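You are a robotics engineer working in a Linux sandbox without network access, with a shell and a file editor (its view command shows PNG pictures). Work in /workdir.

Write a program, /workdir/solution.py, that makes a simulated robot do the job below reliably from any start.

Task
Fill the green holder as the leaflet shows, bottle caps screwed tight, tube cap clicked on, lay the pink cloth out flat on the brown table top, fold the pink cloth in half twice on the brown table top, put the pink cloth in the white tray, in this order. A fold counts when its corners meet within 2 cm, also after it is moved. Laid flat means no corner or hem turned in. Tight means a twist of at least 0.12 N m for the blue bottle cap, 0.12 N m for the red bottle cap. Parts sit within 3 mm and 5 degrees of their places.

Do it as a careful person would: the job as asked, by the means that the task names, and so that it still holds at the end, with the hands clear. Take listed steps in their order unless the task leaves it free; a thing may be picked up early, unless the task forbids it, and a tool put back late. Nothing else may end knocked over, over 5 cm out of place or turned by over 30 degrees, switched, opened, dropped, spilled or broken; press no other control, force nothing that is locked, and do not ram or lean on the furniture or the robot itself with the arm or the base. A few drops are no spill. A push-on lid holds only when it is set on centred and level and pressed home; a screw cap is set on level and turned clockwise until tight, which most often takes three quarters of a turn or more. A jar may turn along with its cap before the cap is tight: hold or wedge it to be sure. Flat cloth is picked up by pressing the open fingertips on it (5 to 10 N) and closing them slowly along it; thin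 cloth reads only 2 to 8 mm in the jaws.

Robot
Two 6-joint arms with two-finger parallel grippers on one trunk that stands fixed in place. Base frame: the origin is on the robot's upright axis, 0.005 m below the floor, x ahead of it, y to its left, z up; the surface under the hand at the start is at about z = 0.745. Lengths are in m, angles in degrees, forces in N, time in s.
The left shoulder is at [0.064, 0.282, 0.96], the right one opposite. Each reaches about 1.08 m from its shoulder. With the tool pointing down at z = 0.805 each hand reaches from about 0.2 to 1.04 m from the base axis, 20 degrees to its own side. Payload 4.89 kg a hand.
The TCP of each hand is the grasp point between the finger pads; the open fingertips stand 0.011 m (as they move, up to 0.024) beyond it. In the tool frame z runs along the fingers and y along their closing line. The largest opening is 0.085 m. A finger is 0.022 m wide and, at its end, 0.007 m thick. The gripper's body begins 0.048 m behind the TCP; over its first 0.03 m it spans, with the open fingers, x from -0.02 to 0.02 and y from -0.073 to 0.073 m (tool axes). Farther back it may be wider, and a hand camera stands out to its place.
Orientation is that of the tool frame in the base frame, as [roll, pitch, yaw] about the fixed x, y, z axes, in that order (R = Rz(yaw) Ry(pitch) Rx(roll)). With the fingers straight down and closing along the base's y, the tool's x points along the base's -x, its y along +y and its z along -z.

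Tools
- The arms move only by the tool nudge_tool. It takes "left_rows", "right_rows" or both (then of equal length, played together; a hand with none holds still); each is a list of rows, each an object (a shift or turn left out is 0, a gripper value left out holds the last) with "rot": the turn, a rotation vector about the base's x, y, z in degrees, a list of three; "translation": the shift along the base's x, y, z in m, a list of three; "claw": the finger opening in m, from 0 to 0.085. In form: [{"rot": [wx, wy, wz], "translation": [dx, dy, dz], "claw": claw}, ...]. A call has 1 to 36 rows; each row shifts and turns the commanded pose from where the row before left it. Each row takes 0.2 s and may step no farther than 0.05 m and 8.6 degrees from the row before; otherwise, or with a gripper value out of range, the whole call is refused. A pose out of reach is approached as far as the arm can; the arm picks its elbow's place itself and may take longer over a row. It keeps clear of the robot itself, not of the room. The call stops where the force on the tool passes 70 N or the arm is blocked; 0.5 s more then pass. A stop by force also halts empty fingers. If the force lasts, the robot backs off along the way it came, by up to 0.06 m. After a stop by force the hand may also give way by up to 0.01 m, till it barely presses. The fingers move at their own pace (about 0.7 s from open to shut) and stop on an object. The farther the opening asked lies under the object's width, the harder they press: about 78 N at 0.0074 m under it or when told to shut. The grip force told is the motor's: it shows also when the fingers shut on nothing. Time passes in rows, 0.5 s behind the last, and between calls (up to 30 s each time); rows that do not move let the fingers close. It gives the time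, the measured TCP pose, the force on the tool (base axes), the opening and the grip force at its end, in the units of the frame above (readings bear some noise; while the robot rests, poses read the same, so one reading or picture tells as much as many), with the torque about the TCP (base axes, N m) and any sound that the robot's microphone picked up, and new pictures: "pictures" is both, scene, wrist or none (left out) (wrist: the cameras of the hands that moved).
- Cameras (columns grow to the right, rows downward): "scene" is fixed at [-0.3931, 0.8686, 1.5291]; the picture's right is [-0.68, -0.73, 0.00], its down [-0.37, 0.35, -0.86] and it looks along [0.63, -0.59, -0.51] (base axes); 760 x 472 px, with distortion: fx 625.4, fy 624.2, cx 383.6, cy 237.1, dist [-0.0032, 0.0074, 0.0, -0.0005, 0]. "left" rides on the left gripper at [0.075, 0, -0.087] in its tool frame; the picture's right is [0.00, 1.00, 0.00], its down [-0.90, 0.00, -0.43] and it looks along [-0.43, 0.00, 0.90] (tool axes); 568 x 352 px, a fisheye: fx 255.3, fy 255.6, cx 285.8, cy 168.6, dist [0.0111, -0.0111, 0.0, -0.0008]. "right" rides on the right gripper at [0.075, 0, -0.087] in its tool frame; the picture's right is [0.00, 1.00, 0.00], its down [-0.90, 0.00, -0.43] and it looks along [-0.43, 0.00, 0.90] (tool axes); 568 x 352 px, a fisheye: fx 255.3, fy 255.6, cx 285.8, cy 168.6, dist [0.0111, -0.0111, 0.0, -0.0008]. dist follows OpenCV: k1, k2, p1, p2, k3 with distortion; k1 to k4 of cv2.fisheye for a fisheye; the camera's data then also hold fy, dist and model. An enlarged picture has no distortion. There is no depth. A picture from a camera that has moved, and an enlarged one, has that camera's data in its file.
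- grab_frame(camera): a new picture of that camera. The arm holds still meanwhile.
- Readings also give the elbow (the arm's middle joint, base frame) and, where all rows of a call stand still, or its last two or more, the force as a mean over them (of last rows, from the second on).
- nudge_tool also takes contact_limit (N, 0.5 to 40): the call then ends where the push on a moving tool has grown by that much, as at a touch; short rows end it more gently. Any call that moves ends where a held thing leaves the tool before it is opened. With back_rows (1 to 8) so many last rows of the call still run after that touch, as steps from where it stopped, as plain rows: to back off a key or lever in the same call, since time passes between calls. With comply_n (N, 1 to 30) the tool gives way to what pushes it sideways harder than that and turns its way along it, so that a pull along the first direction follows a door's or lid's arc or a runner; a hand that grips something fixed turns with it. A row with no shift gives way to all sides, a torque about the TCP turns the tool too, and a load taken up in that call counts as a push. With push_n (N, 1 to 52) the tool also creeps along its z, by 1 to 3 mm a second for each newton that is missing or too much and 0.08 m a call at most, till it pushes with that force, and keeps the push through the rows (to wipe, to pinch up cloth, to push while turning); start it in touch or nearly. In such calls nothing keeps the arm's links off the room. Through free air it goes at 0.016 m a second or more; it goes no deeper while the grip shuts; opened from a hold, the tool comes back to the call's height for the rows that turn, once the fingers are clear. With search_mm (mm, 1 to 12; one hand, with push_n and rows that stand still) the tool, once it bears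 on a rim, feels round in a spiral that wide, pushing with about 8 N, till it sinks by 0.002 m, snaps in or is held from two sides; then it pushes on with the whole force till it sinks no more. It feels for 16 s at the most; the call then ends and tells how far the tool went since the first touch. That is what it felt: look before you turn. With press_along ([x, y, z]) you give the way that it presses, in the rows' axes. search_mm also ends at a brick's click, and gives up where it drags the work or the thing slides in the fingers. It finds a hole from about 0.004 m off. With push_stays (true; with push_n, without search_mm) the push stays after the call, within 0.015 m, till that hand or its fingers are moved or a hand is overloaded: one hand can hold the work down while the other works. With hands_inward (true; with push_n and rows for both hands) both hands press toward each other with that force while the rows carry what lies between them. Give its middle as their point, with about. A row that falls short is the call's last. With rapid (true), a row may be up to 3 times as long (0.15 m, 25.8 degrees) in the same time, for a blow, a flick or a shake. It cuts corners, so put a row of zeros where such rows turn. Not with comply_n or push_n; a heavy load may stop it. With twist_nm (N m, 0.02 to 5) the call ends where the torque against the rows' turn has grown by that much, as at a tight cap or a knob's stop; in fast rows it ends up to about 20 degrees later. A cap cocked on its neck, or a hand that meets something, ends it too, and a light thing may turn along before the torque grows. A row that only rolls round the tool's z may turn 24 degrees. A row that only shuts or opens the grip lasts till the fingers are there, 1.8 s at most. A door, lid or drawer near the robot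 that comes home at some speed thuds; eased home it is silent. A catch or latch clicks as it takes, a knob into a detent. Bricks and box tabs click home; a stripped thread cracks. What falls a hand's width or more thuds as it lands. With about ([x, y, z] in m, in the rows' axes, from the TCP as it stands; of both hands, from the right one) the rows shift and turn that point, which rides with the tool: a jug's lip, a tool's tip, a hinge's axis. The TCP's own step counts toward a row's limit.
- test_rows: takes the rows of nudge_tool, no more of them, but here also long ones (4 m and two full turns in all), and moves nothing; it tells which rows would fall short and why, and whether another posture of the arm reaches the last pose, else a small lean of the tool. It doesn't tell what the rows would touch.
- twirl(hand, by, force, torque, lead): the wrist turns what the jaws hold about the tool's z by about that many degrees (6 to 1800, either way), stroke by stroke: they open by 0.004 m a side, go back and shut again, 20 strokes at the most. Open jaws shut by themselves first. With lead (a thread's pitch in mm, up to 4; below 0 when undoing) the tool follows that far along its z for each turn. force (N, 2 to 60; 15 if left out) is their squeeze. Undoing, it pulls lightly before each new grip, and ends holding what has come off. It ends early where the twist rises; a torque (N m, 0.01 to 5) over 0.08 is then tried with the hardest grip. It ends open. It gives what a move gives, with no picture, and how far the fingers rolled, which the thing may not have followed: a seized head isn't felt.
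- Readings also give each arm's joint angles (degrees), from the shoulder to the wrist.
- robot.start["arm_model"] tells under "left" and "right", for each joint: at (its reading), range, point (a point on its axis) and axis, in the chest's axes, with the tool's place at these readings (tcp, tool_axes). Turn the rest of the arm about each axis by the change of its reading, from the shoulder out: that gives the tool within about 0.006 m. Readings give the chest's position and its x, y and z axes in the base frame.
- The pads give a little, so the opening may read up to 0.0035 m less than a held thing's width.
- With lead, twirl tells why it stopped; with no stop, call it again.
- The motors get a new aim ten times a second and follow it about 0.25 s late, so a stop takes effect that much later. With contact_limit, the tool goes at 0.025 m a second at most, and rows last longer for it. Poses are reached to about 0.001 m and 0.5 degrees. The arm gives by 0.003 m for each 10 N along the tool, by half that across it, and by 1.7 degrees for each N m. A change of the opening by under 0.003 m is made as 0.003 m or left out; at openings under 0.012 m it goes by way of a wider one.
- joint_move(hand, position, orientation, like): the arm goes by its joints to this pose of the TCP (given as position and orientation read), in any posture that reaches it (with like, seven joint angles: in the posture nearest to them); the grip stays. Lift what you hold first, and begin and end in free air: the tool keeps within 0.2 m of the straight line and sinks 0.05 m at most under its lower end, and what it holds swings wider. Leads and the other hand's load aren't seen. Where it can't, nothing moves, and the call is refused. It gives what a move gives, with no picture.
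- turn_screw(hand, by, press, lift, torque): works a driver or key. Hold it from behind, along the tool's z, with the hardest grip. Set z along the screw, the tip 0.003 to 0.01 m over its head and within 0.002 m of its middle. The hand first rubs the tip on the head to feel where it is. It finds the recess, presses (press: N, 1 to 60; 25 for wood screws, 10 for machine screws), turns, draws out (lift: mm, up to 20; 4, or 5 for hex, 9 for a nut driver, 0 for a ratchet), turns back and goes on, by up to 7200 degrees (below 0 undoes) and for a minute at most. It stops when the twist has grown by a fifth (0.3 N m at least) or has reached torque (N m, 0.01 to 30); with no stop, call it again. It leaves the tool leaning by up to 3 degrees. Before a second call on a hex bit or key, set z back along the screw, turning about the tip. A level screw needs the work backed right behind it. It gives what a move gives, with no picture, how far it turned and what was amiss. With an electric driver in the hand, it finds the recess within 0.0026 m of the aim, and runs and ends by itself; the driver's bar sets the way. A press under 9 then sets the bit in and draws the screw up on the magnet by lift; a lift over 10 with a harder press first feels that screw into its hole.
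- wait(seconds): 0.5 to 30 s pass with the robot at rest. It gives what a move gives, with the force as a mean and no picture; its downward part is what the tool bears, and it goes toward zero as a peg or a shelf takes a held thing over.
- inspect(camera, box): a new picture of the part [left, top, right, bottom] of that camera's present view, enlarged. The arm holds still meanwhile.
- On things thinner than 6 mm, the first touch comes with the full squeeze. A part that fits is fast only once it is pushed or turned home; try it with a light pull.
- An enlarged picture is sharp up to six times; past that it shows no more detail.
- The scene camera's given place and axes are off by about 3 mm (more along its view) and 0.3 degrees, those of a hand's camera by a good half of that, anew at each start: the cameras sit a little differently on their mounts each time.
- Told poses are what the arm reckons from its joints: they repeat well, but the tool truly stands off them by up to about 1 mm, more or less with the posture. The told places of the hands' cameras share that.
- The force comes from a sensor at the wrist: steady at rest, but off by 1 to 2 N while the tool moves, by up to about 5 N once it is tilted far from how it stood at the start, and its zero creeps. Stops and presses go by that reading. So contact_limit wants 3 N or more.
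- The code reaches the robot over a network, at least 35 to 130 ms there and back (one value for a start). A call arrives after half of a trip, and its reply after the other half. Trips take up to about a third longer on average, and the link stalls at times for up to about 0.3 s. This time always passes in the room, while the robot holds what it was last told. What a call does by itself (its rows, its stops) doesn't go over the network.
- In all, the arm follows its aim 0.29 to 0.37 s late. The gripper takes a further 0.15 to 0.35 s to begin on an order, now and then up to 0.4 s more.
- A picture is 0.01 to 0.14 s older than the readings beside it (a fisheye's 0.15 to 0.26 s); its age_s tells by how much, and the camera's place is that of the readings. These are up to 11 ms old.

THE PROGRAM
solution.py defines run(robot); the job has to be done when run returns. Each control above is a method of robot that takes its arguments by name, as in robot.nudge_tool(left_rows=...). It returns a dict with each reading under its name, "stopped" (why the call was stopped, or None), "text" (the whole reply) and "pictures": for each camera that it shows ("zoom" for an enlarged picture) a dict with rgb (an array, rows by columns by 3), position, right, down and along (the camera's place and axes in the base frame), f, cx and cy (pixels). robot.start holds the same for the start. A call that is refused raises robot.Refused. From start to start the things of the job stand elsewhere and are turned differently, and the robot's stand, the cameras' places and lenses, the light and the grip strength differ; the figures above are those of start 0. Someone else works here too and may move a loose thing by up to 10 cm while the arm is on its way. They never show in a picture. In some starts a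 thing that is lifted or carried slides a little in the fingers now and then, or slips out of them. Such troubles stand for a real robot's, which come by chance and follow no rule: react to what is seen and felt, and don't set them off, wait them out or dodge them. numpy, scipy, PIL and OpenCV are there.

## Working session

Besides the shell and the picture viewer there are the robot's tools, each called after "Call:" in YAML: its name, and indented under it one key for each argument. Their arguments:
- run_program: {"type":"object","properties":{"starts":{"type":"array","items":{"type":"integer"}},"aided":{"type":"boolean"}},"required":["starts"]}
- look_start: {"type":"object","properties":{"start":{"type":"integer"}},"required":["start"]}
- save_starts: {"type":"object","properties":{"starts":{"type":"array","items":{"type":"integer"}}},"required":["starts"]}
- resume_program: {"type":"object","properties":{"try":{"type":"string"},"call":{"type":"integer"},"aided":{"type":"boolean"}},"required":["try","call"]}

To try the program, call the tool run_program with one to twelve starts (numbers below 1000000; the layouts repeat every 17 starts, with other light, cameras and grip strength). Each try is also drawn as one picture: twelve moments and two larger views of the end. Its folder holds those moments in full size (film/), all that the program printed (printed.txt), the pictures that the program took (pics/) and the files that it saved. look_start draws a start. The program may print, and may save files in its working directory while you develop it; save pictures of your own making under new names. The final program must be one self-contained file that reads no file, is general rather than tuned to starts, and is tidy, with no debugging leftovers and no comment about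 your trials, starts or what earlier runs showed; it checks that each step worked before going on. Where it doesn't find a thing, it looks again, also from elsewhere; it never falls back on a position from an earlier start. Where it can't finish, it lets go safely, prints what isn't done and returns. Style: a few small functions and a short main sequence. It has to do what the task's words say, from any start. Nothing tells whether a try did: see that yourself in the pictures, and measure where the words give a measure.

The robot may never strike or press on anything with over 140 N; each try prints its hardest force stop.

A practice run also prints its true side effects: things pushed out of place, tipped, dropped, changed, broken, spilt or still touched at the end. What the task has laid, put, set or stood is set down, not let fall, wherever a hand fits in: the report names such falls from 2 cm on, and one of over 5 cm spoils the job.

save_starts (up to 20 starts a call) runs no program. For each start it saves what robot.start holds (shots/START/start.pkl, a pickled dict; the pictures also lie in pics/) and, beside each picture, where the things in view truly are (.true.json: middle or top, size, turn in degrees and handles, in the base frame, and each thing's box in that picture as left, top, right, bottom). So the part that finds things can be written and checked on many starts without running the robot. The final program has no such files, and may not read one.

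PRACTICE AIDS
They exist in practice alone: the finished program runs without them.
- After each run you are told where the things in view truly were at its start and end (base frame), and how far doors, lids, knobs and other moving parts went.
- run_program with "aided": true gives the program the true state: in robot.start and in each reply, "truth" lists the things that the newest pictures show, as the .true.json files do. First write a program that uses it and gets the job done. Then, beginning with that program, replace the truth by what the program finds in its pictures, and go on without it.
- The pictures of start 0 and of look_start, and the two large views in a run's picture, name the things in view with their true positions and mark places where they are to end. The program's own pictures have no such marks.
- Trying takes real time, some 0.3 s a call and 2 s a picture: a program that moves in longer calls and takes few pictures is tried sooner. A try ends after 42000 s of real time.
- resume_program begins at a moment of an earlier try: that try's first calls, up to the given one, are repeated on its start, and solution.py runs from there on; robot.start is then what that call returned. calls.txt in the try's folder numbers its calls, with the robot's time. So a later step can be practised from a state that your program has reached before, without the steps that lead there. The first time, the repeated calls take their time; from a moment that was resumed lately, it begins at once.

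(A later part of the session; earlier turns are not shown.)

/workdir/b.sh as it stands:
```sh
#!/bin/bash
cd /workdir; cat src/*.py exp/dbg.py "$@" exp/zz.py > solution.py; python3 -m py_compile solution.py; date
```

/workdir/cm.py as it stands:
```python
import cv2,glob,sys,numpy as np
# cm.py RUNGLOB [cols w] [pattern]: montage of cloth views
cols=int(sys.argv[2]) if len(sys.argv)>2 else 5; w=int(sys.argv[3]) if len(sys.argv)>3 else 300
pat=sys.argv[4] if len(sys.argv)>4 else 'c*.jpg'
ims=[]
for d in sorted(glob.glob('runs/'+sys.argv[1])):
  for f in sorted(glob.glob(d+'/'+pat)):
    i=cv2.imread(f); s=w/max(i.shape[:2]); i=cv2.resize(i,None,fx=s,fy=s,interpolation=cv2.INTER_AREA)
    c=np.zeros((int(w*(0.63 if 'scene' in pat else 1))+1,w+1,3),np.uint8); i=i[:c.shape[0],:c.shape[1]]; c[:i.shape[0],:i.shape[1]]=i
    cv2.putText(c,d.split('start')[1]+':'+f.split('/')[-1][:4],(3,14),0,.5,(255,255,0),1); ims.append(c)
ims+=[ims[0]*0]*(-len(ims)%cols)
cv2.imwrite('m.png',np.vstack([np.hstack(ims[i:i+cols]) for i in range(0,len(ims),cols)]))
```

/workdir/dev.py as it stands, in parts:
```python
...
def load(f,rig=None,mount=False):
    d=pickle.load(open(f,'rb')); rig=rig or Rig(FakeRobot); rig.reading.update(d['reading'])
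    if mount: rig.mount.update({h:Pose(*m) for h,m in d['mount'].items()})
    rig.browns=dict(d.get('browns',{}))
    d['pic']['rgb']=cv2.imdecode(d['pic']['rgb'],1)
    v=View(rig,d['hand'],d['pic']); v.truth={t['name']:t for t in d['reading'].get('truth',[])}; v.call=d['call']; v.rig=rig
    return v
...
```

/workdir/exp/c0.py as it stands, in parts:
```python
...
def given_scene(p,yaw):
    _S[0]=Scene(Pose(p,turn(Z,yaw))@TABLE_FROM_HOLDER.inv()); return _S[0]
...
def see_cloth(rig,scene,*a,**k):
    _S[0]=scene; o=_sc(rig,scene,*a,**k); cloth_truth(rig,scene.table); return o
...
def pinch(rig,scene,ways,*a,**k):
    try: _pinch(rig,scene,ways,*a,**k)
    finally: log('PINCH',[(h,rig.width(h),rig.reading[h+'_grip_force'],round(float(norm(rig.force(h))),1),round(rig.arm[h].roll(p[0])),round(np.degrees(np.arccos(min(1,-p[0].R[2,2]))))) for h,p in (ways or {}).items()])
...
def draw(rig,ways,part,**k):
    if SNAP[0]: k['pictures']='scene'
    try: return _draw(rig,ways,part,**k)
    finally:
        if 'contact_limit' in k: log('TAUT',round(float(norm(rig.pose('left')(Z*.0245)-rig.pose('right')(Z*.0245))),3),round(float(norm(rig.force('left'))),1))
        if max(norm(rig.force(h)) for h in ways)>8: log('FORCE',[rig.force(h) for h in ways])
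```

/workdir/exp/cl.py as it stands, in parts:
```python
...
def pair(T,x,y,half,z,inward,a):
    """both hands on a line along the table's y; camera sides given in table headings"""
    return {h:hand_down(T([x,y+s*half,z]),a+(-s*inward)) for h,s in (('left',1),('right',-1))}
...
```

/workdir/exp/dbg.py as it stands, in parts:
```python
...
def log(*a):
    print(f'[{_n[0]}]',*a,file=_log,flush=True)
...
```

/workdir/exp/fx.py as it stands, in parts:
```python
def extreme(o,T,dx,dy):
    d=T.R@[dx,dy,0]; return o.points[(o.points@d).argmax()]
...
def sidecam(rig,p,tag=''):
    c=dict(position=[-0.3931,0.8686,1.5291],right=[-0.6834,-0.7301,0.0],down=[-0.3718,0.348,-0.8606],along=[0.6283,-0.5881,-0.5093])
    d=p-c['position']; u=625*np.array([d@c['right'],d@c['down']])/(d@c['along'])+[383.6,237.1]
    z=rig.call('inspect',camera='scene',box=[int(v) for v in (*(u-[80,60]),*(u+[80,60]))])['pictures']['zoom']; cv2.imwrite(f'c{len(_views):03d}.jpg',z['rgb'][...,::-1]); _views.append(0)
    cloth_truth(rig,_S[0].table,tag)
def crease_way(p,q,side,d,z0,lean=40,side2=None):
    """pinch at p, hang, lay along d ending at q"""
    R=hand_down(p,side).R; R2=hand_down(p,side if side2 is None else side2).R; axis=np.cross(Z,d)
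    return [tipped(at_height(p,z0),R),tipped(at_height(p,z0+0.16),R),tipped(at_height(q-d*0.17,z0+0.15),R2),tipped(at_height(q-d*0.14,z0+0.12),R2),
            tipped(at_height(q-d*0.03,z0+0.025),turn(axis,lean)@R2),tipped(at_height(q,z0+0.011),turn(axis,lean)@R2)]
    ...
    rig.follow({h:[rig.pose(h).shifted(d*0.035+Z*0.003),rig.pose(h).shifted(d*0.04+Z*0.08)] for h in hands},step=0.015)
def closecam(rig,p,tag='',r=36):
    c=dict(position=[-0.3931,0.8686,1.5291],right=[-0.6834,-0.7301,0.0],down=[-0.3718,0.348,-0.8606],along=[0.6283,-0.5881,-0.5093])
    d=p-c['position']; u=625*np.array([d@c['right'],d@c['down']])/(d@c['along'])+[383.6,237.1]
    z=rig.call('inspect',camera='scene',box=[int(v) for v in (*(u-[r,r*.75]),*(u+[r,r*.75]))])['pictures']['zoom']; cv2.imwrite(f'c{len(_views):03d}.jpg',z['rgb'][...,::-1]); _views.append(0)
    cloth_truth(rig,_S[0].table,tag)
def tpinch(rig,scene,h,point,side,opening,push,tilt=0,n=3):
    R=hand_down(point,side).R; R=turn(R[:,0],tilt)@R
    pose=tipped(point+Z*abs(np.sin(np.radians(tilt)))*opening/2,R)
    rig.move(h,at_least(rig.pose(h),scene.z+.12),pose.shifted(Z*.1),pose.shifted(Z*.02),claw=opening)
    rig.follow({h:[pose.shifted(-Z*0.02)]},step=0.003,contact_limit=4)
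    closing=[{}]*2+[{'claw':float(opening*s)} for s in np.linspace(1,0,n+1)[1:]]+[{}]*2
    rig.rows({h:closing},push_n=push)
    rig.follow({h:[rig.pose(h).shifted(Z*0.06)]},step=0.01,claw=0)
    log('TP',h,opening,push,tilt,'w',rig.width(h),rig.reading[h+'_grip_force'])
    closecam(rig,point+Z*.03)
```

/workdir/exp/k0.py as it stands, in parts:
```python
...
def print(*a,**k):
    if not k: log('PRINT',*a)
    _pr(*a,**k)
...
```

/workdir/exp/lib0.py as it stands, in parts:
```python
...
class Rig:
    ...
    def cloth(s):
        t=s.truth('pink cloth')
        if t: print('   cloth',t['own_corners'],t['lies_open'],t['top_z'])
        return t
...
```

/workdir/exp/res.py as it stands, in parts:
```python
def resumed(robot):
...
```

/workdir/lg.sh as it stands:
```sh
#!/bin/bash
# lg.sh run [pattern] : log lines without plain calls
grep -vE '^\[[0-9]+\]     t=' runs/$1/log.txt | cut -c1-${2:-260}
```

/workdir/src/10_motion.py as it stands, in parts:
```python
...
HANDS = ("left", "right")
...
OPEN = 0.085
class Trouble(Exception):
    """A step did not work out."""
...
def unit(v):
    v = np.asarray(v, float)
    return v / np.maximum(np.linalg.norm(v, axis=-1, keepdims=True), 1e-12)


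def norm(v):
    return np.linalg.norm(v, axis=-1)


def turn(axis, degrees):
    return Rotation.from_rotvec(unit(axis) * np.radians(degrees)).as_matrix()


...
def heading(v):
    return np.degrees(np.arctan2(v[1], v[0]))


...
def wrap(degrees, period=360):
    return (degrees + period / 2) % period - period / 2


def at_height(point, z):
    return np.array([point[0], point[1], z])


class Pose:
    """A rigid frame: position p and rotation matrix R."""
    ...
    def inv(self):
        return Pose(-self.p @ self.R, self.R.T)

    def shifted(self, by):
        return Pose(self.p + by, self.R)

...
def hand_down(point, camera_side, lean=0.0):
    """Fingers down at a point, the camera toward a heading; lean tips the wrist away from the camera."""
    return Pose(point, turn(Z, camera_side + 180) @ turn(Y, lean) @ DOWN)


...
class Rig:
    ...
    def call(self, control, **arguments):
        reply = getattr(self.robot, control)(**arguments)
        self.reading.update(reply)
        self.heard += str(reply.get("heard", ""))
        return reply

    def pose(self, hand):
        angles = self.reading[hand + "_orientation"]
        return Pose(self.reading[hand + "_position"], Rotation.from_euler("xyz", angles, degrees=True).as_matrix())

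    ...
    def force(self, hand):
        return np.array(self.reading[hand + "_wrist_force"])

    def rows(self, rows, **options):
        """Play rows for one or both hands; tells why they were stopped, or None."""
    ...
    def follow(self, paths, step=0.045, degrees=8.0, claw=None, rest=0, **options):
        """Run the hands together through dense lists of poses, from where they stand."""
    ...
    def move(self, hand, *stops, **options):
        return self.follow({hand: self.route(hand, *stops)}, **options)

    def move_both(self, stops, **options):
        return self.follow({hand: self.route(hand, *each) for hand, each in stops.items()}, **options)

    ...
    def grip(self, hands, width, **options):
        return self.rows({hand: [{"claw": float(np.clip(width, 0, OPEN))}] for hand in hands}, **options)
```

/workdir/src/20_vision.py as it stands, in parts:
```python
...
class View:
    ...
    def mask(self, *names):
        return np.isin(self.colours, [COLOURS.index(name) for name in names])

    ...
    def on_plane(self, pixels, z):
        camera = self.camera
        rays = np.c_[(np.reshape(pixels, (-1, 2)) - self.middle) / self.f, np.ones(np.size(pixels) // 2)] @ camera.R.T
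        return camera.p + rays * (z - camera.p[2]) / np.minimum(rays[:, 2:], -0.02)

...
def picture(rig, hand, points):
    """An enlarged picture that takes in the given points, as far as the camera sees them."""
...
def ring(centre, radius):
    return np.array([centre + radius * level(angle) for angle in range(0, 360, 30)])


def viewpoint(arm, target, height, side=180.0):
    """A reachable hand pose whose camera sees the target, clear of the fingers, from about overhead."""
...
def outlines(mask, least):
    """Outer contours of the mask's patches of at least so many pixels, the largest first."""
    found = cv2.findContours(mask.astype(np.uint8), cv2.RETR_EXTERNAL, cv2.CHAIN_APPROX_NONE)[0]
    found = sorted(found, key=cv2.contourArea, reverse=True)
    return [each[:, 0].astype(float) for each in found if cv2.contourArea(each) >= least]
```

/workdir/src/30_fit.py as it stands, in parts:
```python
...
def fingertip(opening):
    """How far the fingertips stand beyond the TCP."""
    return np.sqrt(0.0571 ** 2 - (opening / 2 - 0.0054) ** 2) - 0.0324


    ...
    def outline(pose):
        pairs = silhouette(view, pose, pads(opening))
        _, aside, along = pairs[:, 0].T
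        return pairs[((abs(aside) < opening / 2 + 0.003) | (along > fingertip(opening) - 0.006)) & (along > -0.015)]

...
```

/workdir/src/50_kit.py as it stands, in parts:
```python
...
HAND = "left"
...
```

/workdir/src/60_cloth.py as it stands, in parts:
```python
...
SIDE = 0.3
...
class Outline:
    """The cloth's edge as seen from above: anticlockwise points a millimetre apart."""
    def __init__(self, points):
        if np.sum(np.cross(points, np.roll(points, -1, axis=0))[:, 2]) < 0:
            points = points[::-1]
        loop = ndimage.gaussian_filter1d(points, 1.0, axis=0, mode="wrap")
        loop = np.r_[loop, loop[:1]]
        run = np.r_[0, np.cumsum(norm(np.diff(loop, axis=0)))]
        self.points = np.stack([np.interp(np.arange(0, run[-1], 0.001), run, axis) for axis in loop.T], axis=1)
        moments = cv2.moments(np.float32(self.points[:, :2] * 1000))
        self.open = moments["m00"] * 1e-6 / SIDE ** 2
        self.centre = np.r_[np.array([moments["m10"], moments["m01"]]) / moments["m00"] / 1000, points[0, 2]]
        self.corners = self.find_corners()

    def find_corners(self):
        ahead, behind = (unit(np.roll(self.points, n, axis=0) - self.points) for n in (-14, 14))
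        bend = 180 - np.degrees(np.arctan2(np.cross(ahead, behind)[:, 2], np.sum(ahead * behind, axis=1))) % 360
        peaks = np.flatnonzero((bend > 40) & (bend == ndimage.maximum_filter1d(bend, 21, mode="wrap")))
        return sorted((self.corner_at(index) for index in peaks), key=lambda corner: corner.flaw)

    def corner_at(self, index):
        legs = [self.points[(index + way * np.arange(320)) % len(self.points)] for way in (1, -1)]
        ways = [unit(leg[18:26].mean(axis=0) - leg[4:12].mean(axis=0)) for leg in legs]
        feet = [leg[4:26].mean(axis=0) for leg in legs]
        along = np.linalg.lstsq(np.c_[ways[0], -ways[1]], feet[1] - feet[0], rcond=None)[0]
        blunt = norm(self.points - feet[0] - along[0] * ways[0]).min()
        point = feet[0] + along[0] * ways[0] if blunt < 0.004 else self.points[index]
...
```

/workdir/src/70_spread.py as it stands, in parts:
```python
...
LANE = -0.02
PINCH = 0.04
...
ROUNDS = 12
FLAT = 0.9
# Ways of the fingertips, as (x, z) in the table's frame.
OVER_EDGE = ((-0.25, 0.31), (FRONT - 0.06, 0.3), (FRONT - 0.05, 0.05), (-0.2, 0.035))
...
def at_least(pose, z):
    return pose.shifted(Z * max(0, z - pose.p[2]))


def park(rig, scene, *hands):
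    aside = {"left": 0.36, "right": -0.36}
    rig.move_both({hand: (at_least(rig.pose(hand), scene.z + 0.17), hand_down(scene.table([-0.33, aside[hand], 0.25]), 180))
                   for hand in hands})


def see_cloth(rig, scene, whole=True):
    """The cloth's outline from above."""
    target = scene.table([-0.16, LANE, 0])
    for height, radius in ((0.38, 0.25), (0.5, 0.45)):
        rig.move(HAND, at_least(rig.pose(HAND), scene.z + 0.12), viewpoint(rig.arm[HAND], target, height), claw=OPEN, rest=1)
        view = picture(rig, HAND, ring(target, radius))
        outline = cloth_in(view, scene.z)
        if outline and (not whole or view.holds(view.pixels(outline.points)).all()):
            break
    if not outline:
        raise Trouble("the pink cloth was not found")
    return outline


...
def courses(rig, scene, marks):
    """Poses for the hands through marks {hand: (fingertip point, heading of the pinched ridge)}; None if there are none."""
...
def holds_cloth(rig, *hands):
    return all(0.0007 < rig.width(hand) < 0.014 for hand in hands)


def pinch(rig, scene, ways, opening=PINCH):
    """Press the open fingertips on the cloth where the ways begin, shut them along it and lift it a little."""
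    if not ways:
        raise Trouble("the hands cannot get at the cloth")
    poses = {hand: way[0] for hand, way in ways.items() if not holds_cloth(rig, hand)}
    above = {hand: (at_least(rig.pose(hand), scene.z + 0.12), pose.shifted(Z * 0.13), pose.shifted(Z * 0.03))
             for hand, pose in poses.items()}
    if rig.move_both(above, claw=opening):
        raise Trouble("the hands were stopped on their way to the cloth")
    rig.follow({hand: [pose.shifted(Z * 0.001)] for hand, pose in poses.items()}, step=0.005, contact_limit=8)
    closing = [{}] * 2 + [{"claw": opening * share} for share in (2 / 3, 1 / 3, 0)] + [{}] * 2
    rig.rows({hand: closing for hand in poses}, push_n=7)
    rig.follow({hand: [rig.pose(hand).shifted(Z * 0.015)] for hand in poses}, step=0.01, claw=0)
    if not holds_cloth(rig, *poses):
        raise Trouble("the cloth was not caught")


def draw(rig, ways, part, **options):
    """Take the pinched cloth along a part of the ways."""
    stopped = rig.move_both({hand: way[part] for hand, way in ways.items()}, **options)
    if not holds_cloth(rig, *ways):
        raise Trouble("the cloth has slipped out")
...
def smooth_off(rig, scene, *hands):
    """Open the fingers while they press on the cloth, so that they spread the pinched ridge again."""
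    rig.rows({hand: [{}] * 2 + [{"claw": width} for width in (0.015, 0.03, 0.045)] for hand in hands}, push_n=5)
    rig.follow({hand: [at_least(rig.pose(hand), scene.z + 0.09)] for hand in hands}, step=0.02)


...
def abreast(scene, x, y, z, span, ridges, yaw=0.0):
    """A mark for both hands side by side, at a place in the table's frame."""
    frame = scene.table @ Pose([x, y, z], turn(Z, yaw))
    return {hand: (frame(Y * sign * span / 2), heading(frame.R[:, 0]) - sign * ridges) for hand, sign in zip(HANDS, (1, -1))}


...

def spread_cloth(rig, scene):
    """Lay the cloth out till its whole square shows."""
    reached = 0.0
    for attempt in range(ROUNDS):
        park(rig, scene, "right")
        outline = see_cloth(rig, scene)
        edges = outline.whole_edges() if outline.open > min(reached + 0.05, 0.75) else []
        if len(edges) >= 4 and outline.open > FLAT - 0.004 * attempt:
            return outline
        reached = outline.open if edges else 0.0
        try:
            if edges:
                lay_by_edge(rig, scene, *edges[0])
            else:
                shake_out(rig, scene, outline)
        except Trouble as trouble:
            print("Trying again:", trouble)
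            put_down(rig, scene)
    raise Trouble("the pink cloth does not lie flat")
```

View /workdir/m.png

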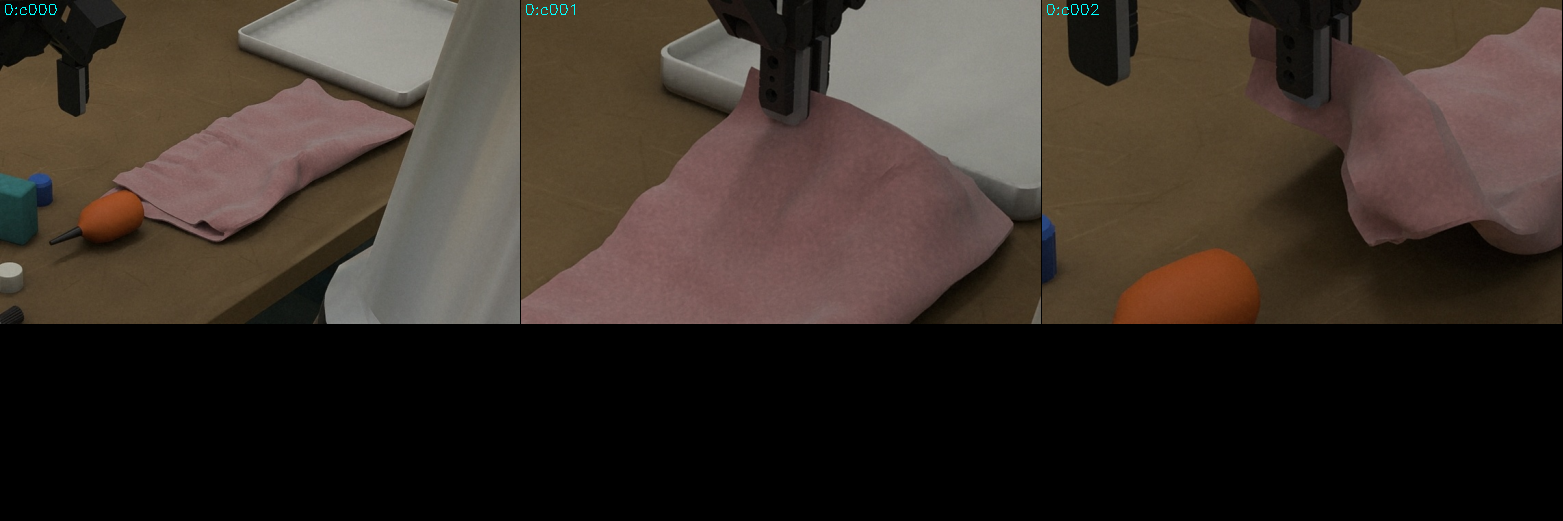

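```bash
cd /workdir; cat > sh.py <<'EOF'
import re,glob,sys,numpy as np
for f in sorted(glob.glob('runs/'+(sys.argv[1] if len(sys.argv)>1 else '*')+'/log.txt')):
    last=None
    for l in open(f):
        m=re.search(r'CLOTH .*?(\[\[.*\]\]) ([\d.]+)',l)
        if m and float(m[2])>0.7 and m[1]!=last:
            last=m[1]; c=np.array(eval(m[1])); n=np.linalg.norm
            print(f[5:-8],l[:5],m[2],'sides',[round(n(c[i]-c[(i+1)%4]),3) for i in range(4)],'diag',round(n(c[0]-c[2]),3),round(n(c[1]-c[3]),3),c[:,:2].round(2).tolist())
EOF
python3 sh.py | sed 's/np.float64//g; s/[()]//g'; python3 - <<'EOF'
import json,glob
for s in (0,1,2,17,34,51):
    for f in glob.glob(f'/workdir/shots/{s}/pics/*scene*.true.json'):
        d=json.load(open(f)); d=d if isinstance(d,list) else d.get('things',d)
        print(s,[t for t in d if t['name']=='pink cloth'])
EOF
```

```text
023_start5 [52]  0.88 sides [0.269, 0.283, 0.29, 0.278] diag 0.387 0.404 [[-0.32, -0.15], [-0.32, 0.12], [-0.04, 0.11], [-0.05, -0.18]]
023_start8 [41]  0.72 sides [0.286, 0.195, 0.248, 0.252] diag 0.342 0.351 [[-0.02, -0.18], [-0.3, -0.18], [-0.29, 0.02], [-0.05, 0.07]]
024_start5 [2] C 0.88 sides [0.269, 0.283, 0.291, 0.278] diag 0.387 0.405 [[-0.32, -0.15], [-0.32, 0.12], [-0.04, 0.11], [-0.05, -0.18]]
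024_start5 [13]  0.91 sides [0.29, 0.289, 0.272, 0.285] diag 0.403 0.399 [[-0.3, -0.17], [-0.31, 0.12], [-0.02, 0.12], [-0.02, -0.15]]
026_start0 [3] C 0.91 sides [0.286, 0.289, 0.283, 0.274] diag 0.413 0.387 [[-0.33, 0.12], [-0.04, 0.11], [-0.04, -0.18], [-0.32, -0.16]]
027_start0 [3] C 0.91 sides [0.286, 0.289, 0.283, 0.274] diag 0.413 0.387 [[-0.33, 0.12], [-0.04, 0.11], [-0.04, -0.18], [-0.32, -0.16]]
027_start0 [8] C 0.89 sides [0.266, 0.261, 0.283, 0.284] diag 0.397 0.376 [[-0.32, 0.13], [-0.05, 0.1], [-0.04, -0.16], [-0.32, -0.16]]
028_start0 [3] C 0.91 sides [0.286, 0.289, 0.283, 0.274] diag 0.413 0.387 [[-0.33, 0.12], [-0.04, 0.11], [-0.04, -0.18], [-0.32, -0.16]]
029_start0 [3] C 0.91 sides [0.286, 0.289, 0.283, 0.274] diag 0.413 0.387 [[-0.33, 0.12], [-0.04, 0.11], [-0.04, -0.18], [-0.32, -0.16]]
0 [{'name': 'pink cloth', 'centre': [0.674, -0.115, 0.762], 'corners': [[0.653, -0.034, 0.751], [0.618, -0.222, 0.756], [0.755, -0.22, 0.746], [0.731, -0.045, 0.746]], 'top_z': 0.794, 'own_corners': [[0.675, -0.05, 0.746], [0.745, -0.127, 0.746], [0.755, -0.22, 0.746], [0.593, -0.125, 0.746]], 'lies_open': 0.31, 'box': [346, 189, 422, 225]}]
1 [{'name': 'pink cloth', 'centre': [0.83, -0.057, 0.762], 'corners': [[0.732, -0.128, 0.766], [0.856, -0.187, 0.746], [0.903, -0.011, 0.746], [0.826, 0.018, 0.761]], 'top_z': 0.795, 'own_corners': [[0.853, 0.005, 0.746], [0.889, -0.086, 0.746], [0.856, -0.187, 0.746], [0.777, -0.021, 0.768]], 'lies_open': 0.3, 'box': [363, 189, 455, 219]}]
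2 [{'name': 'pink cloth', 'centre': [0.694, -0.066, 0.762], 'corners': [[0.602, -0.059, 0.76], [0.654, -0.184, 0.763], [0.789, -0.159, 0.746], [0.747, 0.014, 0.746]], 'top_z': 0.794, 'own_corners': [[0.692, 0.002, 0.746], [0.77, -0.064, 0.747], [0.789, -0.159, 0.746], [0.614, -0.071, 0.746]], 'lies_open': 0.33, 'box': [340, 219, 440, 306]}]
17 [{'name': 'pink cloth', 'centre': [0.674, -0.115, 0.762], 'corners': [[0.653, -0.034, 0.751], [0.618, -0.222, 0.756], [0.755, -0.22, 0.746], [0.731, -0.045, 0.746]], 'top_z': 0.794, 'own_corners': [[0.675, -0.05, 0.746], [0.745, -0.127, 0.746], [0.755, -0.22, 0.746], [0.593, -0.125, 0.746]], 'lies_open': 0.31, 'box': [350, 188, 390, 221]}]
34 [{'name': 'pink cloth', 'centre': [0.674, -0.115, 0.762], 'corners': [[0.653, -0.034, 0.751], [0.618, -0.222, 0.756], [0.755, -0.22, 0.746], [0.731, -0.045, 0.746]], 'top_z': 0.794, 'own_corners': [[0.675, -0.05, 0.746], [0.745, -0.127, 0.746], [0.755, -0.22, 0.746], [0.593, -0.125, 0.746]], 'lies_open': 0.31, 'box': [368, 197, 456, 265]}]
51 [{'name': 'pink cloth', 'centre': [0.674, -0.115, 0.762], 'corners': [[0.653, -0.033, 0.751], [0.618, -0.222, 0.756], [0.755, -0.219, 0.746], [0.731, -0.045, 0.746]], 'top_z': 0.794, 'own_corners': [[0.675, -0.05, 0.746], [0.746, -0.127, 0.746], [0.755, -0.219, 0.746], [0.593, -0.125, 0.746]], 'lies_open': 0.31, 'box': [352, 186, 415, 220]}]
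```

```bash
cd /workdir && cat >> exp/fx.py <<'EOF'
def stretch(rig,scene,pl,pr,by,push=5):
    d=unit(pl-pr); a=heading(d)
    ways=courses(rig,scene,[{'left':(pl,a+90),'right':(pr,a+90)}])
    rig.move_both({h:(at_least(rig.pose(h),scene.z+.12),w[0].shifted(Z*.1),w[0].shifted(Z*.012)) for h,w in ways.items()},claw=0.0)
    rig.follow({h:[w[0].shifted(Z*.001)] for h,w in ways.items()},step=0.005,contact_limit=8)
    rig.rows({h:[{}]*2+[{'translation':(s*d*by/8).tolist()}]*4 for h,s in (('left',1),('right',-1))},push_n=push)
    log('STRETCH',rig.force('left'),rig.force('right'))
    rig.follow({h:[at_least(rig.pose(h),scene.z+.09)] for h in HANDS},step=0.02)
EOF
cat > exp/f6.py <<'EOF'
def run(robot):
    rig=resumed(robot); scene=given_scene([0.7647,-0.0732,0.745],5); T=scene.table; a=5; x,y,_=T.R.T
    stretch(rig,scene,T([-0.056,0.094,0]),T([-0.308,-0.143,0]),0.04)
    park(rig,scene,'right'); o=see_cloth(rig,scene)
    mids={h:(extreme(o,T,1,s)+extreme(o,T,-1,s))/2-0.025*s*y for h,s in (('left',1),('right',-1))}
    span=norm(mids['left']-mids['right'])
    ways={h:crease_way(mids[h],T([-0.28,-0.05+s*span/2,0]),a+90*s,-x,scene.z) for h,s in (('left',1),('right',-1))}
    pinch(rig,scene,ways,0.04)
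    draw(rig,ways,slice(1,3),step=0.02,rest=2); sidecam(rig,T([-0.12,-0.02,0.08]),'hang')
    rig.rows({h:[{"translation": [0, 0, dz]} for dz in (0.06, -0.06) * 3] + [{}] * 5 for h in HANDS}, rapid=True); sidecam(rig,T([-0.12,-0.02,0.08]),'shaken')
    rig.call('wait',seconds=10); sidecam(rig,T([-0.12,-0.02,0.08]),'waited')
EOF
./b.sh exp/k0.py exp/c0.py exp/res.py exp/fx.py exp/f6.py
```

```text
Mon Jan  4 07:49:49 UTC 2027
```

Call:
resume_program:
  try: "runs/025_start0"
  call: 47
  aided: true

```text
start 0: the program ran to its end; ended at 173 s after 19 calls; force stops 0; side effects: wk cloth is still touched; picture: runs/031_start0/film.png
truly, at the start (base frame, m): cleaner dropper bottle middle [0.561, 0.352, 0.786], turned 115.0 degrees; anti-static dropper bottle middle [0.578, 0.288, 0.786], turned 144.0 degrees; yellow dusting brush middle [0.502, 0.246, 0.752], turned 94.0 degrees; purple swab tube middle [0.445, 0.389, 0.781], turned -179.0 degrees; orange dust blower middle [0.478, 0.055, 0.791], turned 39.0 degrees; teal polishing block middle [0.612, 0.113, 0.771], turned -70.0 degrees; blue bottle cap middle [0.64, 0.057, 0.757], turned 42.0 degrees; red bottle cap middle [0.622, 0.224, 0.757], turned -147.0 degrees; white tube cap middle [0.551, 0.164, 0.753], turned -112.0 degrees; pink cloth middle [0.674, -0.115, 0.762], its own corners [[0.675, -0.05, 0.746], [0.745, -0.127, 0.746], [0.755, -0.22, 0.746], [0.593, -0.125, 0.746]], 31% lying open; brown table top top [0.764, -0.073, 0.745], turned -85.0 degrees; tray top [0.644, -0.415, 0.749], turned -85.0 degrees; white tray middle [0.644, -0.415, 0.755], turned -85.0 degrees; wiping kit leaflet middle [0.933, 0.184, 0.878], turned -72.0 degrees
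truly, at the end (base frame, m): cleaner dropper bottle middle [0.561, 0.352, 0.786], turned 115.0 degrees; anti-static dropper bottle middle [0.578, 0.288, 0.786], turned 144.0 degrees; yellow dusting brush middle [0.502, 0.246, 0.752], turned 94.0 degrees; purple swab tube middle [0.445, 0.389, 0.781], turned -179.0 degrees; orange dust blower middle [0.513, 0.071, 0.764], turned -1.0 degrees; teal polishing block middle [0.612, 0.113, 0.771], turned -70.0 degrees; blue bottle cap middle [0.64, 0.057, 0.757], turned 42.0 degrees; red bottle cap middle [0.622, 0.224, 0.757], turned -147.0 degrees; white tube cap middle [0.551, 0.164, 0.753], turned -112.0 degrees; pink cloth middle [0.659, -0.132, 0.831], its own corners [[0.647, 0.014, 0.761], [0.666, 0.013, 0.767], [0.679, -0.277, 0.764], [0.677, -0.275, 0.764]], 11% lying open; brown table top top [0.764, -0.073, 0.745], turned -85.0 degrees; tray top [0.644, -0.415, 0.749], turned -85.0 degrees; white tray middle [0.644, -0.415, 0.755], turned -85.0 degrees; wiping kit leaflet middle [0.933, 0.184, 0.878], turned -72.0 degrees
```

```bash
cd /workdir && ./lg.sh 031_start0 300; python3 sh.py '031*'| sed 's/np.float64//g; s/[()]//g'; python3 cm.py '031*' 4 400
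```

```text
[3] STRETCH [-2.  -0.9  4.6] [1.9 2.2 5.4]
[7] OUTLINE v 0 area 0.972 edges [0.298, 0.299, 0.299, 0.304] [([-0.038, -0.178], 82, 1.7, [298, 300]), ([-0.329, 0.126], 88, 2.2, [298, 108]), ([-0.336, -0.173], 80, 2.5, [298, 298]), ([-0.025, 0.121], 99, 2.2, [168, 299])]
[7] CLOTH  [[-0.323, 0.123, 0.006], [-0.028, 0.12, 0.001], [-0.039, -0.175, 0.002], [-0.332, -0.169, 0.001]] 0.97 0.752
[11] PINCH [('left', 0.002, 77.9, 0.8, 58, 0), ('right', 0.002, 77.8, 0.2, -90, 0)]
[13] CLOTH hang [[-0.106, 0.097, 0.016], [-0.087, 0.095, 0.022], [-0.098, -0.195, 0.02], [-0.1, -0.194, 0.019]] 0.11 0.909
[15] CLOTH shaken [[-0.11, 0.097, 0.016], [-0.092, 0.096, 0.022], [-0.103, -0.196, 0.019], [-0.105, -0.193, 0.019]] 0.11 0.909
[17] CLOTH waited [[-0.11, 0.097, 0.016], [-0.091, 0.094, 0.022], [-0.103, -0.196, 0.019], [-0.105, -0.193, 0.019]] 0.11 0.909
031_start0 [7] C 0.97 sides [0.295, 0.295, 0.293, 0.292] diag 0.412 0.419 [[-0.32, 0.12], [-0.03, 0.12], [-0.04, -0.18], [-0.33, -0.17]]
```

View /workdir/m.png

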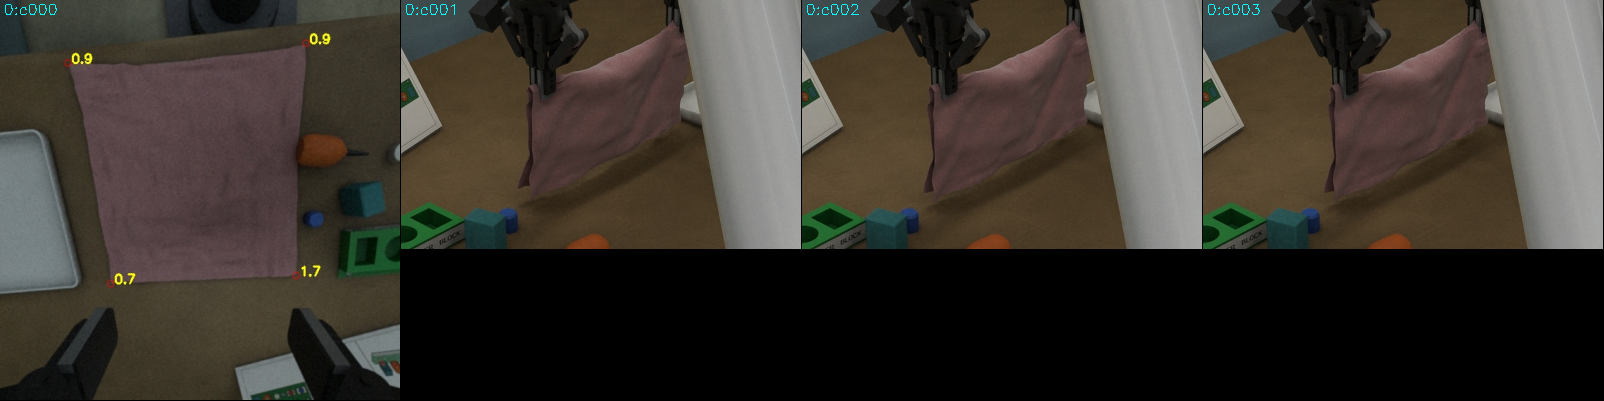

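```bash
cd /workdir
python3 - <<'EOF'
import json,glob
for s in range(17):
    for f in glob.glob(f'/workdir/shots/{s}/pics/*scene*.true.json'):
        d=json.load(open(f)); d=d if isinstance(d,list) else d.get('things',d)
        if s==0: print([t for t in d if 'tray' in t['name']])
        print(s,[(t['centre'],t['yaw']) for t in d if t['name']=='white tray'],end='; ')
EOF
python3 - <<'EOF'
import re
p='/workdir/src/60_cloth.py'; s=open(p).read()
s=s.replace('''        self.corners = self.find_corners()
''','''        self.corners = self.find_corners()

    def box(self, table):
        """The frame and the two side lengths of the tightest rectangle round it, turned least from the table's."""
        middle, _, angle = cv2.minAreaRect(np.float32(self.points[:, :2]))
        frame = Pose(at_height(middle, table.p[2]), turn(Z, wrap(angle - heading(table.R[:, 0]), 90)) @ table.R)
        return frame, np.ptp(frame.inv()(self.points), axis=0)[:2]

    def tips(self, table):
        """The four outermost points, as [near, far] pairs for the left and for the right hand."""
        local = self.box(table)[0].inv()(self.points)
        return {hand: np.array([at_height(self.points[np.argmax(local @ (x, y, 0))], table.p[2]) for x in (-1, 1)])
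                for hand, y in zip(HANDS, (1, -1))}
''')
open(p,'w').write(s)
p='/workdir/src/70_spread.py'; s=open(p).read()
s=s.replace('''def see_cloth(rig, scene, whole=True):
    """The cloth's outline from above."""
    target = scene.table([-0.16, LANE, 0])
    for height, radius in ((0.38, 0.25), (0.5, 0.45)):
        rig.move(HAND, at_least(rig.pose(HAND), scene.z + 0.12), viewpoint(rig.arm[HAND], target, height), claw=OPEN, rest=1)
        view = picture(rig, HAND, ring(target, radius))
''','''def look_down(rig, scene, hand, target, height, radius):
    rig.move(hand, at_least(rig.pose(hand), scene.z + 0.12), viewpoint(rig.arm[hand], target, height), claw=OPEN, rest=1)
    return picture(rig, hand, ring(target, radius))


def see_cloth(rig, scene, hand="left", whole=True, y=LANE):
    """The cloth's outline from above."""
    for height, radius in ((0.38, 0.25), (0.5, 0.45)):
        view = look_down(rig, scene, hand, scene.table([-0.16, y, 0]), height, radius)
''')
s=s.replace('''def pinch(rig, scene, ways, opening=PINCH):
    """Press the open fingertips on the cloth where the ways begin, shut them along it and lift it a little."""
    if not ways:
        raise Trouble("the hands cannot get at the cloth")
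    poses = {hand: way[0] for hand, way in ways.items() if not holds_cloth(rig, hand)}
''','''def touch_down(rig, scene, ways, opening):
    """Bring the empty hands down to where their ways begin; tells which hands these are."""
    if not ways:
        raise Trouble("the hands cannot get at the cloth")
    poses = {hand: way[0] for hand, way in ways.items() if not holds_cloth(rig, hand)}
''')
s=s.replace('''step=0.005, contact_limit=8)
    closing = [{}] * 2 + [{"claw": opening * share} for share in (2 / 3, 1 / 3, 0)] + [{}] * 2
    rig.rows({hand: closing for hand in poses}, push_n=7)
    rig.follow({hand: [rig.pose(hand).shifted(Z * 0.015)] for hand in poses}, step=0.01, claw=0)
    if not holds_cloth(rig, *poses):
''','''step=0.005, contact_limit=8)
    return list(poses)


def pinch(rig, scene, ways, push=7):
    """Press the open fingertips on the cloth, shut them along it and lift it a little."""
    hands = touch_down(rig, scene, ways, PINCH)
    closing = [{}] * 2 + [{"claw": PINCH * share} for share in (2 / 3, 1 / 3, 0)] + [{}] * 2
    rig.rows({hand: closing for hand in hands}, push_n=push)
    rig.follow({hand: [rig.pose(hand).shifted(Z * 0.015)] for hand in hands}, step=0.01, claw=0)
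    if not holds_cloth(rig, *hands):
''')
s=s.replace('''def spread_cloth(''','''def diagonals(tips):
    """Both diagonals as (left end, right end), the shorter one first."""
    return sorted(zip(tips["left"], tips["right"][::-1]), key=lambda ends: norm(ends[0] - ends[1]))


def stretch(rig, scene, left, right):
    """Press two opposite corners with the shut fingertips and draw them apart, which smooths and squares the cloth."""
    outward = {"left": unit(left - right), "right": unit(right - left)}
    spots = {hand: end - outward[hand] * 0.024 for hand, end in zip(HANDS, (left, right))}
    touch_down(rig, scene, courses(rig, scene, [{hand: (spot, heading(spot - rig.arm[hand].base)) for hand, spot in spots.items()}]), 0)
    each = (DIAGONAL + 0.004 - norm(left - right)) / 2
    rig.rows({hand: [{}] * 2 + [{"translation": (outward[hand] * each / 4).tolist()}] * 4 for hand in HANDS},
             push_n=5, press_along=[0, 0, -1])
    rig.follow({hand: [at_least(rig.pose(hand), scene.z + 0.09)] for hand in HANDS}, step=0.02)


def spread_cloth(''')
s=s.replace('''        if len(edges) >= 4 and outline.open > FLAT - 0.004 * attempt:
            return outline
        reached = outline.open if edges else 0.0
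        try:
            if edges:
''','''        short, long = diagonals(outline.tips(scene.table))
        skew = norm(np.subtract(*long)) - norm(np.subtract(*short))
        if len(edges) >= 4 and outline.open > FLAT - 0.003 * attempt and skew < 0.008 + 0.0005 * attempt:
            return outline
        reached = outline.open if edges else 0.0
        try:
            if len(edges) >= 4 and outline.open > 0.84:
                stretch(rig, scene, *short)
            elif edges:
''').replace("FLAT = 0.9\n","FLAT = 0.95\nDIAGONAL = SIDE * 2 ** 0.5\n")
open(p,'w').write(s)
EOF
cat > src/80_fold.py <<'EOF'


# ---------------------------------------------------------------- folding the cloth and putting it away

HALF = SIDE / 2
FIRM = 18
TRAY = 0.22
TRAY_RIM = 0.02
TRAY_Y = -0.33


def tip_at(point, R):
    return Pose(point - R[:, 2] * fingertip(0), R)


def fold_way(arm, start, end, forward):
    """Poses that lift a line of the cloth till both halves hang together, and lay them down moving forward.

    start and end are (fingertip point, camera side); toward the end the hand leans, so that the crease lies down.
    """
    first, last = (hand_down(point, side).R for point, side in (start, end))
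    for lean in (40, 30, 20, 10, 0):
        leaning = turn(np.cross(Z, forward), lean) @ last
        way = [tip_at(start[0] + Z * up, first) for up in (0, 0.16)] + [
            tip_at(end[0] - forward * back + Z * up, R)
            for back, up, R in ((0.17, 0.15, last), (0.14, 0.12, last), (0.03, 0.025, leaning), (0, 0.011, leaning))]
        if all(map(arm.reaches, way[-2:])):
            break
    return way


def fold(rig, scene, starts, ends, forward, push):
    ways = {hand: fold_way(rig.arm[hand], starts[hand], ends[hand], forward) for hand in starts}
    pinch(rig, scene, ways, push)
    draw(rig, ways, slice(1, 3), step=0.02, rest=2)
    draw(rig, ways, slice(3, None), step=0.02)
    rig.grip(ways, max(map(rig.width, ways)) + 0.014)
    rig.follow({hand: [rig.pose(hand).shifted(forward * on + Z * up) for on, up in ((0.035, 0.003), (0.04, 0.08))]
                for hand in ways}, step=0.015)


def first_fold(rig, scene, outline):
    """Both hands take the flat cloth by the middles of its sides."""
    left, right = (pair.mean(axis=0) for pair in outline.tips(scene.table).values())
    inset = unit(left - right) * 0.025
    starts = {"left": (left - inset, heading(inset)), "right": (right + inset, heading(-inset))}
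    ends = abreast(scene, -0.29, LANE - 0.02, 0, norm(left - right - 2 * inset), -90)
    fold(rig, scene, starts, ends, -scene.table.R[:, 0], 7)
    park(rig, scene, "left")
    return see_cloth(rig, scene, "right")


def second_fold(rig, scene, outline):
    """The right hand takes both layers by their middle, and lays them down with the new crease toward the tray."""
    start = at_height(outline.centre, scene.z), heading(-outline.box(scene.table)[0].R[:, 0])
    end = scene.table([-0.17, -0.08, 0]), heading(-scene.table.R[:, 0])
    fold(rig, scene, {"right": start}, {"right": end}, -scene.table.R[:, 1], FIRM)
    return see_cloth(rig, scene, "right")


def find_tray(rig, scene):
    for x, y, height in ((-0.15, TRAY_Y, 0.38), (-0.1, TRAY_Y, 0.5), (-0.2, TRAY_Y - 0.1, 0.45)):
        view = look_down(rig, scene, "right", scene.table([x, y, 0]), height, 0.3)
        for patch in outlines(view.mask("white"), 2000):
            frame, sides = Outline(view.on_plane(patch, scene.z + TRAY_RIM)).box(scene.table)
            if np.all(abs(sides - TRAY) < 0.025):
                return frame
    raise Trouble("the white tray was not found")


def put_away(rig, scene, outline):
    """Draw the folded cloth into the tray with its crease ahead, so that the layers stay together."""
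    tray = find_tray(rig, scene)
    frame, sides = outline.box(scene.table)
    first, last = (hand_down(each.p, heading(-each.R[:, 0])).R for each in (frame, tray))
    start, end = frame(Y * (0.03 - sides[1] / 2)), tray(Y * -0.062)
    ways = {"right": [tip_at(start, first), tip_at(start + frame.R @ (0, -0.03, 0.05), first),
                      tip_at(tray([0, TRAY / 2, 0.06]), last), tip_at(end + Z * 0.04, last), tip_at(end + Z * 0.01, last)]}
    pinch(rig, scene, ways, FIRM)
    draw(rig, ways, slice(1, 4), step=0.015)
    draw(rig, ways, slice(4, None), step=0.005, contact_limit=4)
    smooth_off(rig, scene, "right")
    return see_cloth(rig, scene, "right", y=TRAY_Y)
EOF
cat > exp/f6.py <<'EOF'
_d2=draw
def draw(rig,ways,part,**k):
    try: return _d2(rig,ways,part,**k)
    finally: closecam(rig,np.mean([rig.pose(h).p for h in ways],axis=0)-Z*.05,'drawn',75)
def run(robot):
    rig=resumed(robot); scene=given_scene([0.7647,-0.0732,0.745],5)
    o=spread_cloth(rig,scene); log('FLAT',rig.reading['time'])
    for f in (first_fold,second_fold,put_away):
        o=f(rig,scene,o); log(f.__name__,rig.reading['time'],o.box(scene.table)[1])
EOF
./b.sh exp/k0.py exp/c0.py exp/res.py exp/fx.py exp/f6.py
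```

```text
[{'name': 'tray', 'top': [0.644, -0.415, 0.749], 'size': [0.214, 0.214], 'yaw': -85.0}, {'name': 'white tray', 'centre': [0.644, -0.415, 0.755], 'size': [0.22, 0.22, 0.02], 'yaw': -85.0, 'tilt': 0, 'foot_top_z': [0.745, 0.765], 'box': [412, 163, 516, 200]}]
0 [([0.644, -0.415, 0.755], -85.0)]; 1 [([0.773, -0.394, 0.755], -88.0)]; 2 [([0.676, -0.379, 0.755], -91.0)]; 3 [([0.66, -0.364, 0.746], -85.0)]; 4 [([0.732, -0.291, 0.75], -86.0)]; 5 [([0.662, -0.41, 0.759], -93.0)]; 6 [([0.62, -0.369, 0.752], -96.0)]; 7 [([0.678, -0.416, 0.747], -89.0)]; 8 [([0.822, -0.358, 0.743], -87.0)]; 9 [([0.628, -0.446, 0.75], -95.0)]; 10 [([0.607, -0.403, 0.747], -93.0)]; 11 [([0.614, -0.415, 0.74], -92.0)]; 12 [([0.754, -0.385, 0.757], -87.0)]; 13 [([0.661, -0.429, 0.759], -90.0)]; 14 [([0.743, -0.321, 0.756], -84.0)]; 15 [([0.633, -0.339, 0.752], -94.0)]; 16 [([0.778, -0.353, 0.759], -88.0)]; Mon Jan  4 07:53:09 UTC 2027
```

Call:
resume_program:
  try: "runs/025_start0"
  call: 47
  aided: true

```text
start 0: the program ran to its end; ended at 131 s after 4 calls; force stops 0; side effects: none; picture: runs/032_start0/film.png
truly, at the start (base frame, m): cleaner dropper bottle middle [0.561, 0.352, 0.786], turned 115.0 degrees; anti-static dropper bottle middle [0.578, 0.288, 0.786], turned 144.0 degrees; yellow dusting brush middle [0.502, 0.246, 0.752], turned 94.0 degrees; purple swab tube middle [0.445, 0.389, 0.781], turned -179.0 degrees; orange dust blower middle [0.478, 0.055, 0.791], turned 39.0 degrees; teal polishing block middle [0.612, 0.113, 0.771], turned -70.0 degrees; blue bottle cap middle [0.64, 0.057, 0.757], turned 42.0 degrees; red bottle cap middle [0.622, 0.224, 0.757], turned -147.0 degrees; white tube cap middle [0.551, 0.164, 0.753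], turned -112.0 degrees; pink cloth middle [0.674, -0.115, 0.762], its own corners [[0.675, -0.05, 0.746], [0.745, -0.127, 0.746], [0.755, -0.22, 0.746], [0.593, -0.125, 0.746]], 31% lying open; brown table top top [0.764, -0.073, 0.745], turned -85.0 degrees; tray top [0.644, -0.415, 0.749], turned -85.0 degrees; white tray middle [0.644, -0.415, 0.755], turned -85.0 degrees; wiping kit leaflet middle [0.933, 0.184, 0.878], turned -72.0 degrees
truly, at the end (base frame, m): cleaner dropper bottle middle [0.561, 0.352, 0.786], turned 115.0 degrees; anti-static dropper bottle middle [0.578, 0.288, 0.786], turned 144.0 degrees; yellow dusting brush middle [0.502, 0.246, 0.752], turned 94.0 degrees; purple swab tube middle [0.445, 0.389, 0.781], turned -179.0 degrees; orange dust blower middle [0.552, 0.07, 0.764], turned 177.0 degrees; teal polishing block middle [0.612, 0.113, 0.771], turned -70.0 degrees; blue bottle cap middle [0.64, 0.057, 0.757], turned 42.0 degrees; red bottle cap middle [0.622, 0.224, 0.757], turned -147.0 degrees; white tube cap middle [0.551, 0.164, 0.753], turned -112.0 degrees; pink cloth middle [0.59, -0.117, 0.747], its own corners [[0.429, 0.015, 0.752], [0.714, 0.032, 0.746], [0.741, -0.256, 0.747], [0.458, -0.258, 0.746]], 91% lying open; brown table top top [0.764, -0.073, 0.745], turned -85.0 degrees; tray top [0.644, -0.415, 0.749], turned -85.0 degrees; white tray middle [0.644, -0.415, 0.755], turned -85.0 degrees; wiping kit leaflet middle [0.933, 0.184, 0.878], turned -72.0 degrees
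```

```bash
cd /workdir && ./lg.sh 032_start0 200; python3 cm.py '032*' 4 400
```

```text
[3] OUTLINE v 0 area 0.913 edges [0.295, 0.296, 0.287, 0.283] [([-0.332, 0.121], 90, 1.9, [282, 294]), ([-0.037, -0.185], 75, 2.8, [293, 262]), ([-0.037, 0.111], 95, 3.1, [295, 294]), ([-0.323, -0.163
[3] CLOTH  [[-0.327, 0.117, 0.007], [-0.041, 0.109, 0.001], [-0.04, -0.18, 0.002], [-0.322, -0.157, 0.001]] 0.91 0.756
[3] CRASH Traceback (most recent call last):
  File "solution.py", line 1606, in run
    try: _run(robot)
         ~~~~^^^^^^^
  File "solution.py", line 1601, in run
    o=spread_cloth(rig,scene); log('FLAT',rig.reading['time'])
  File "solution.py", line 1311, in spread_cloth
    stretch(rig, scene, *short)
    ~~~~~~~^^^^^^^^^^^^^^^^^^^^
TypeError: stretch() missing 1 required positional argument: 'by'
```

View /workdir/m.png

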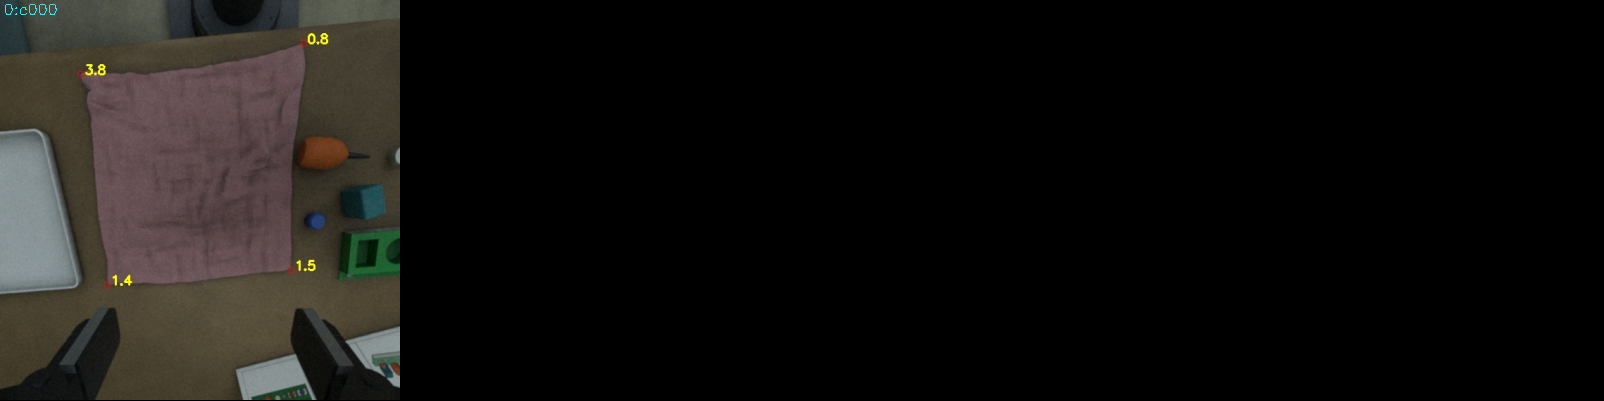

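```bash
cd /workdir && python3 - <<'EOF'
s=open('exp/fx.py').read()
i=s.index('def closecam'); j=s.index('def tpinch')
open('exp/fx.py','w').write(s[i:j])
EOF
./b.sh exp/k0.py exp/c0.py exp/res.py exp/fx.py exp/f6.py
```

```text
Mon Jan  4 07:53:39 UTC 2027
```

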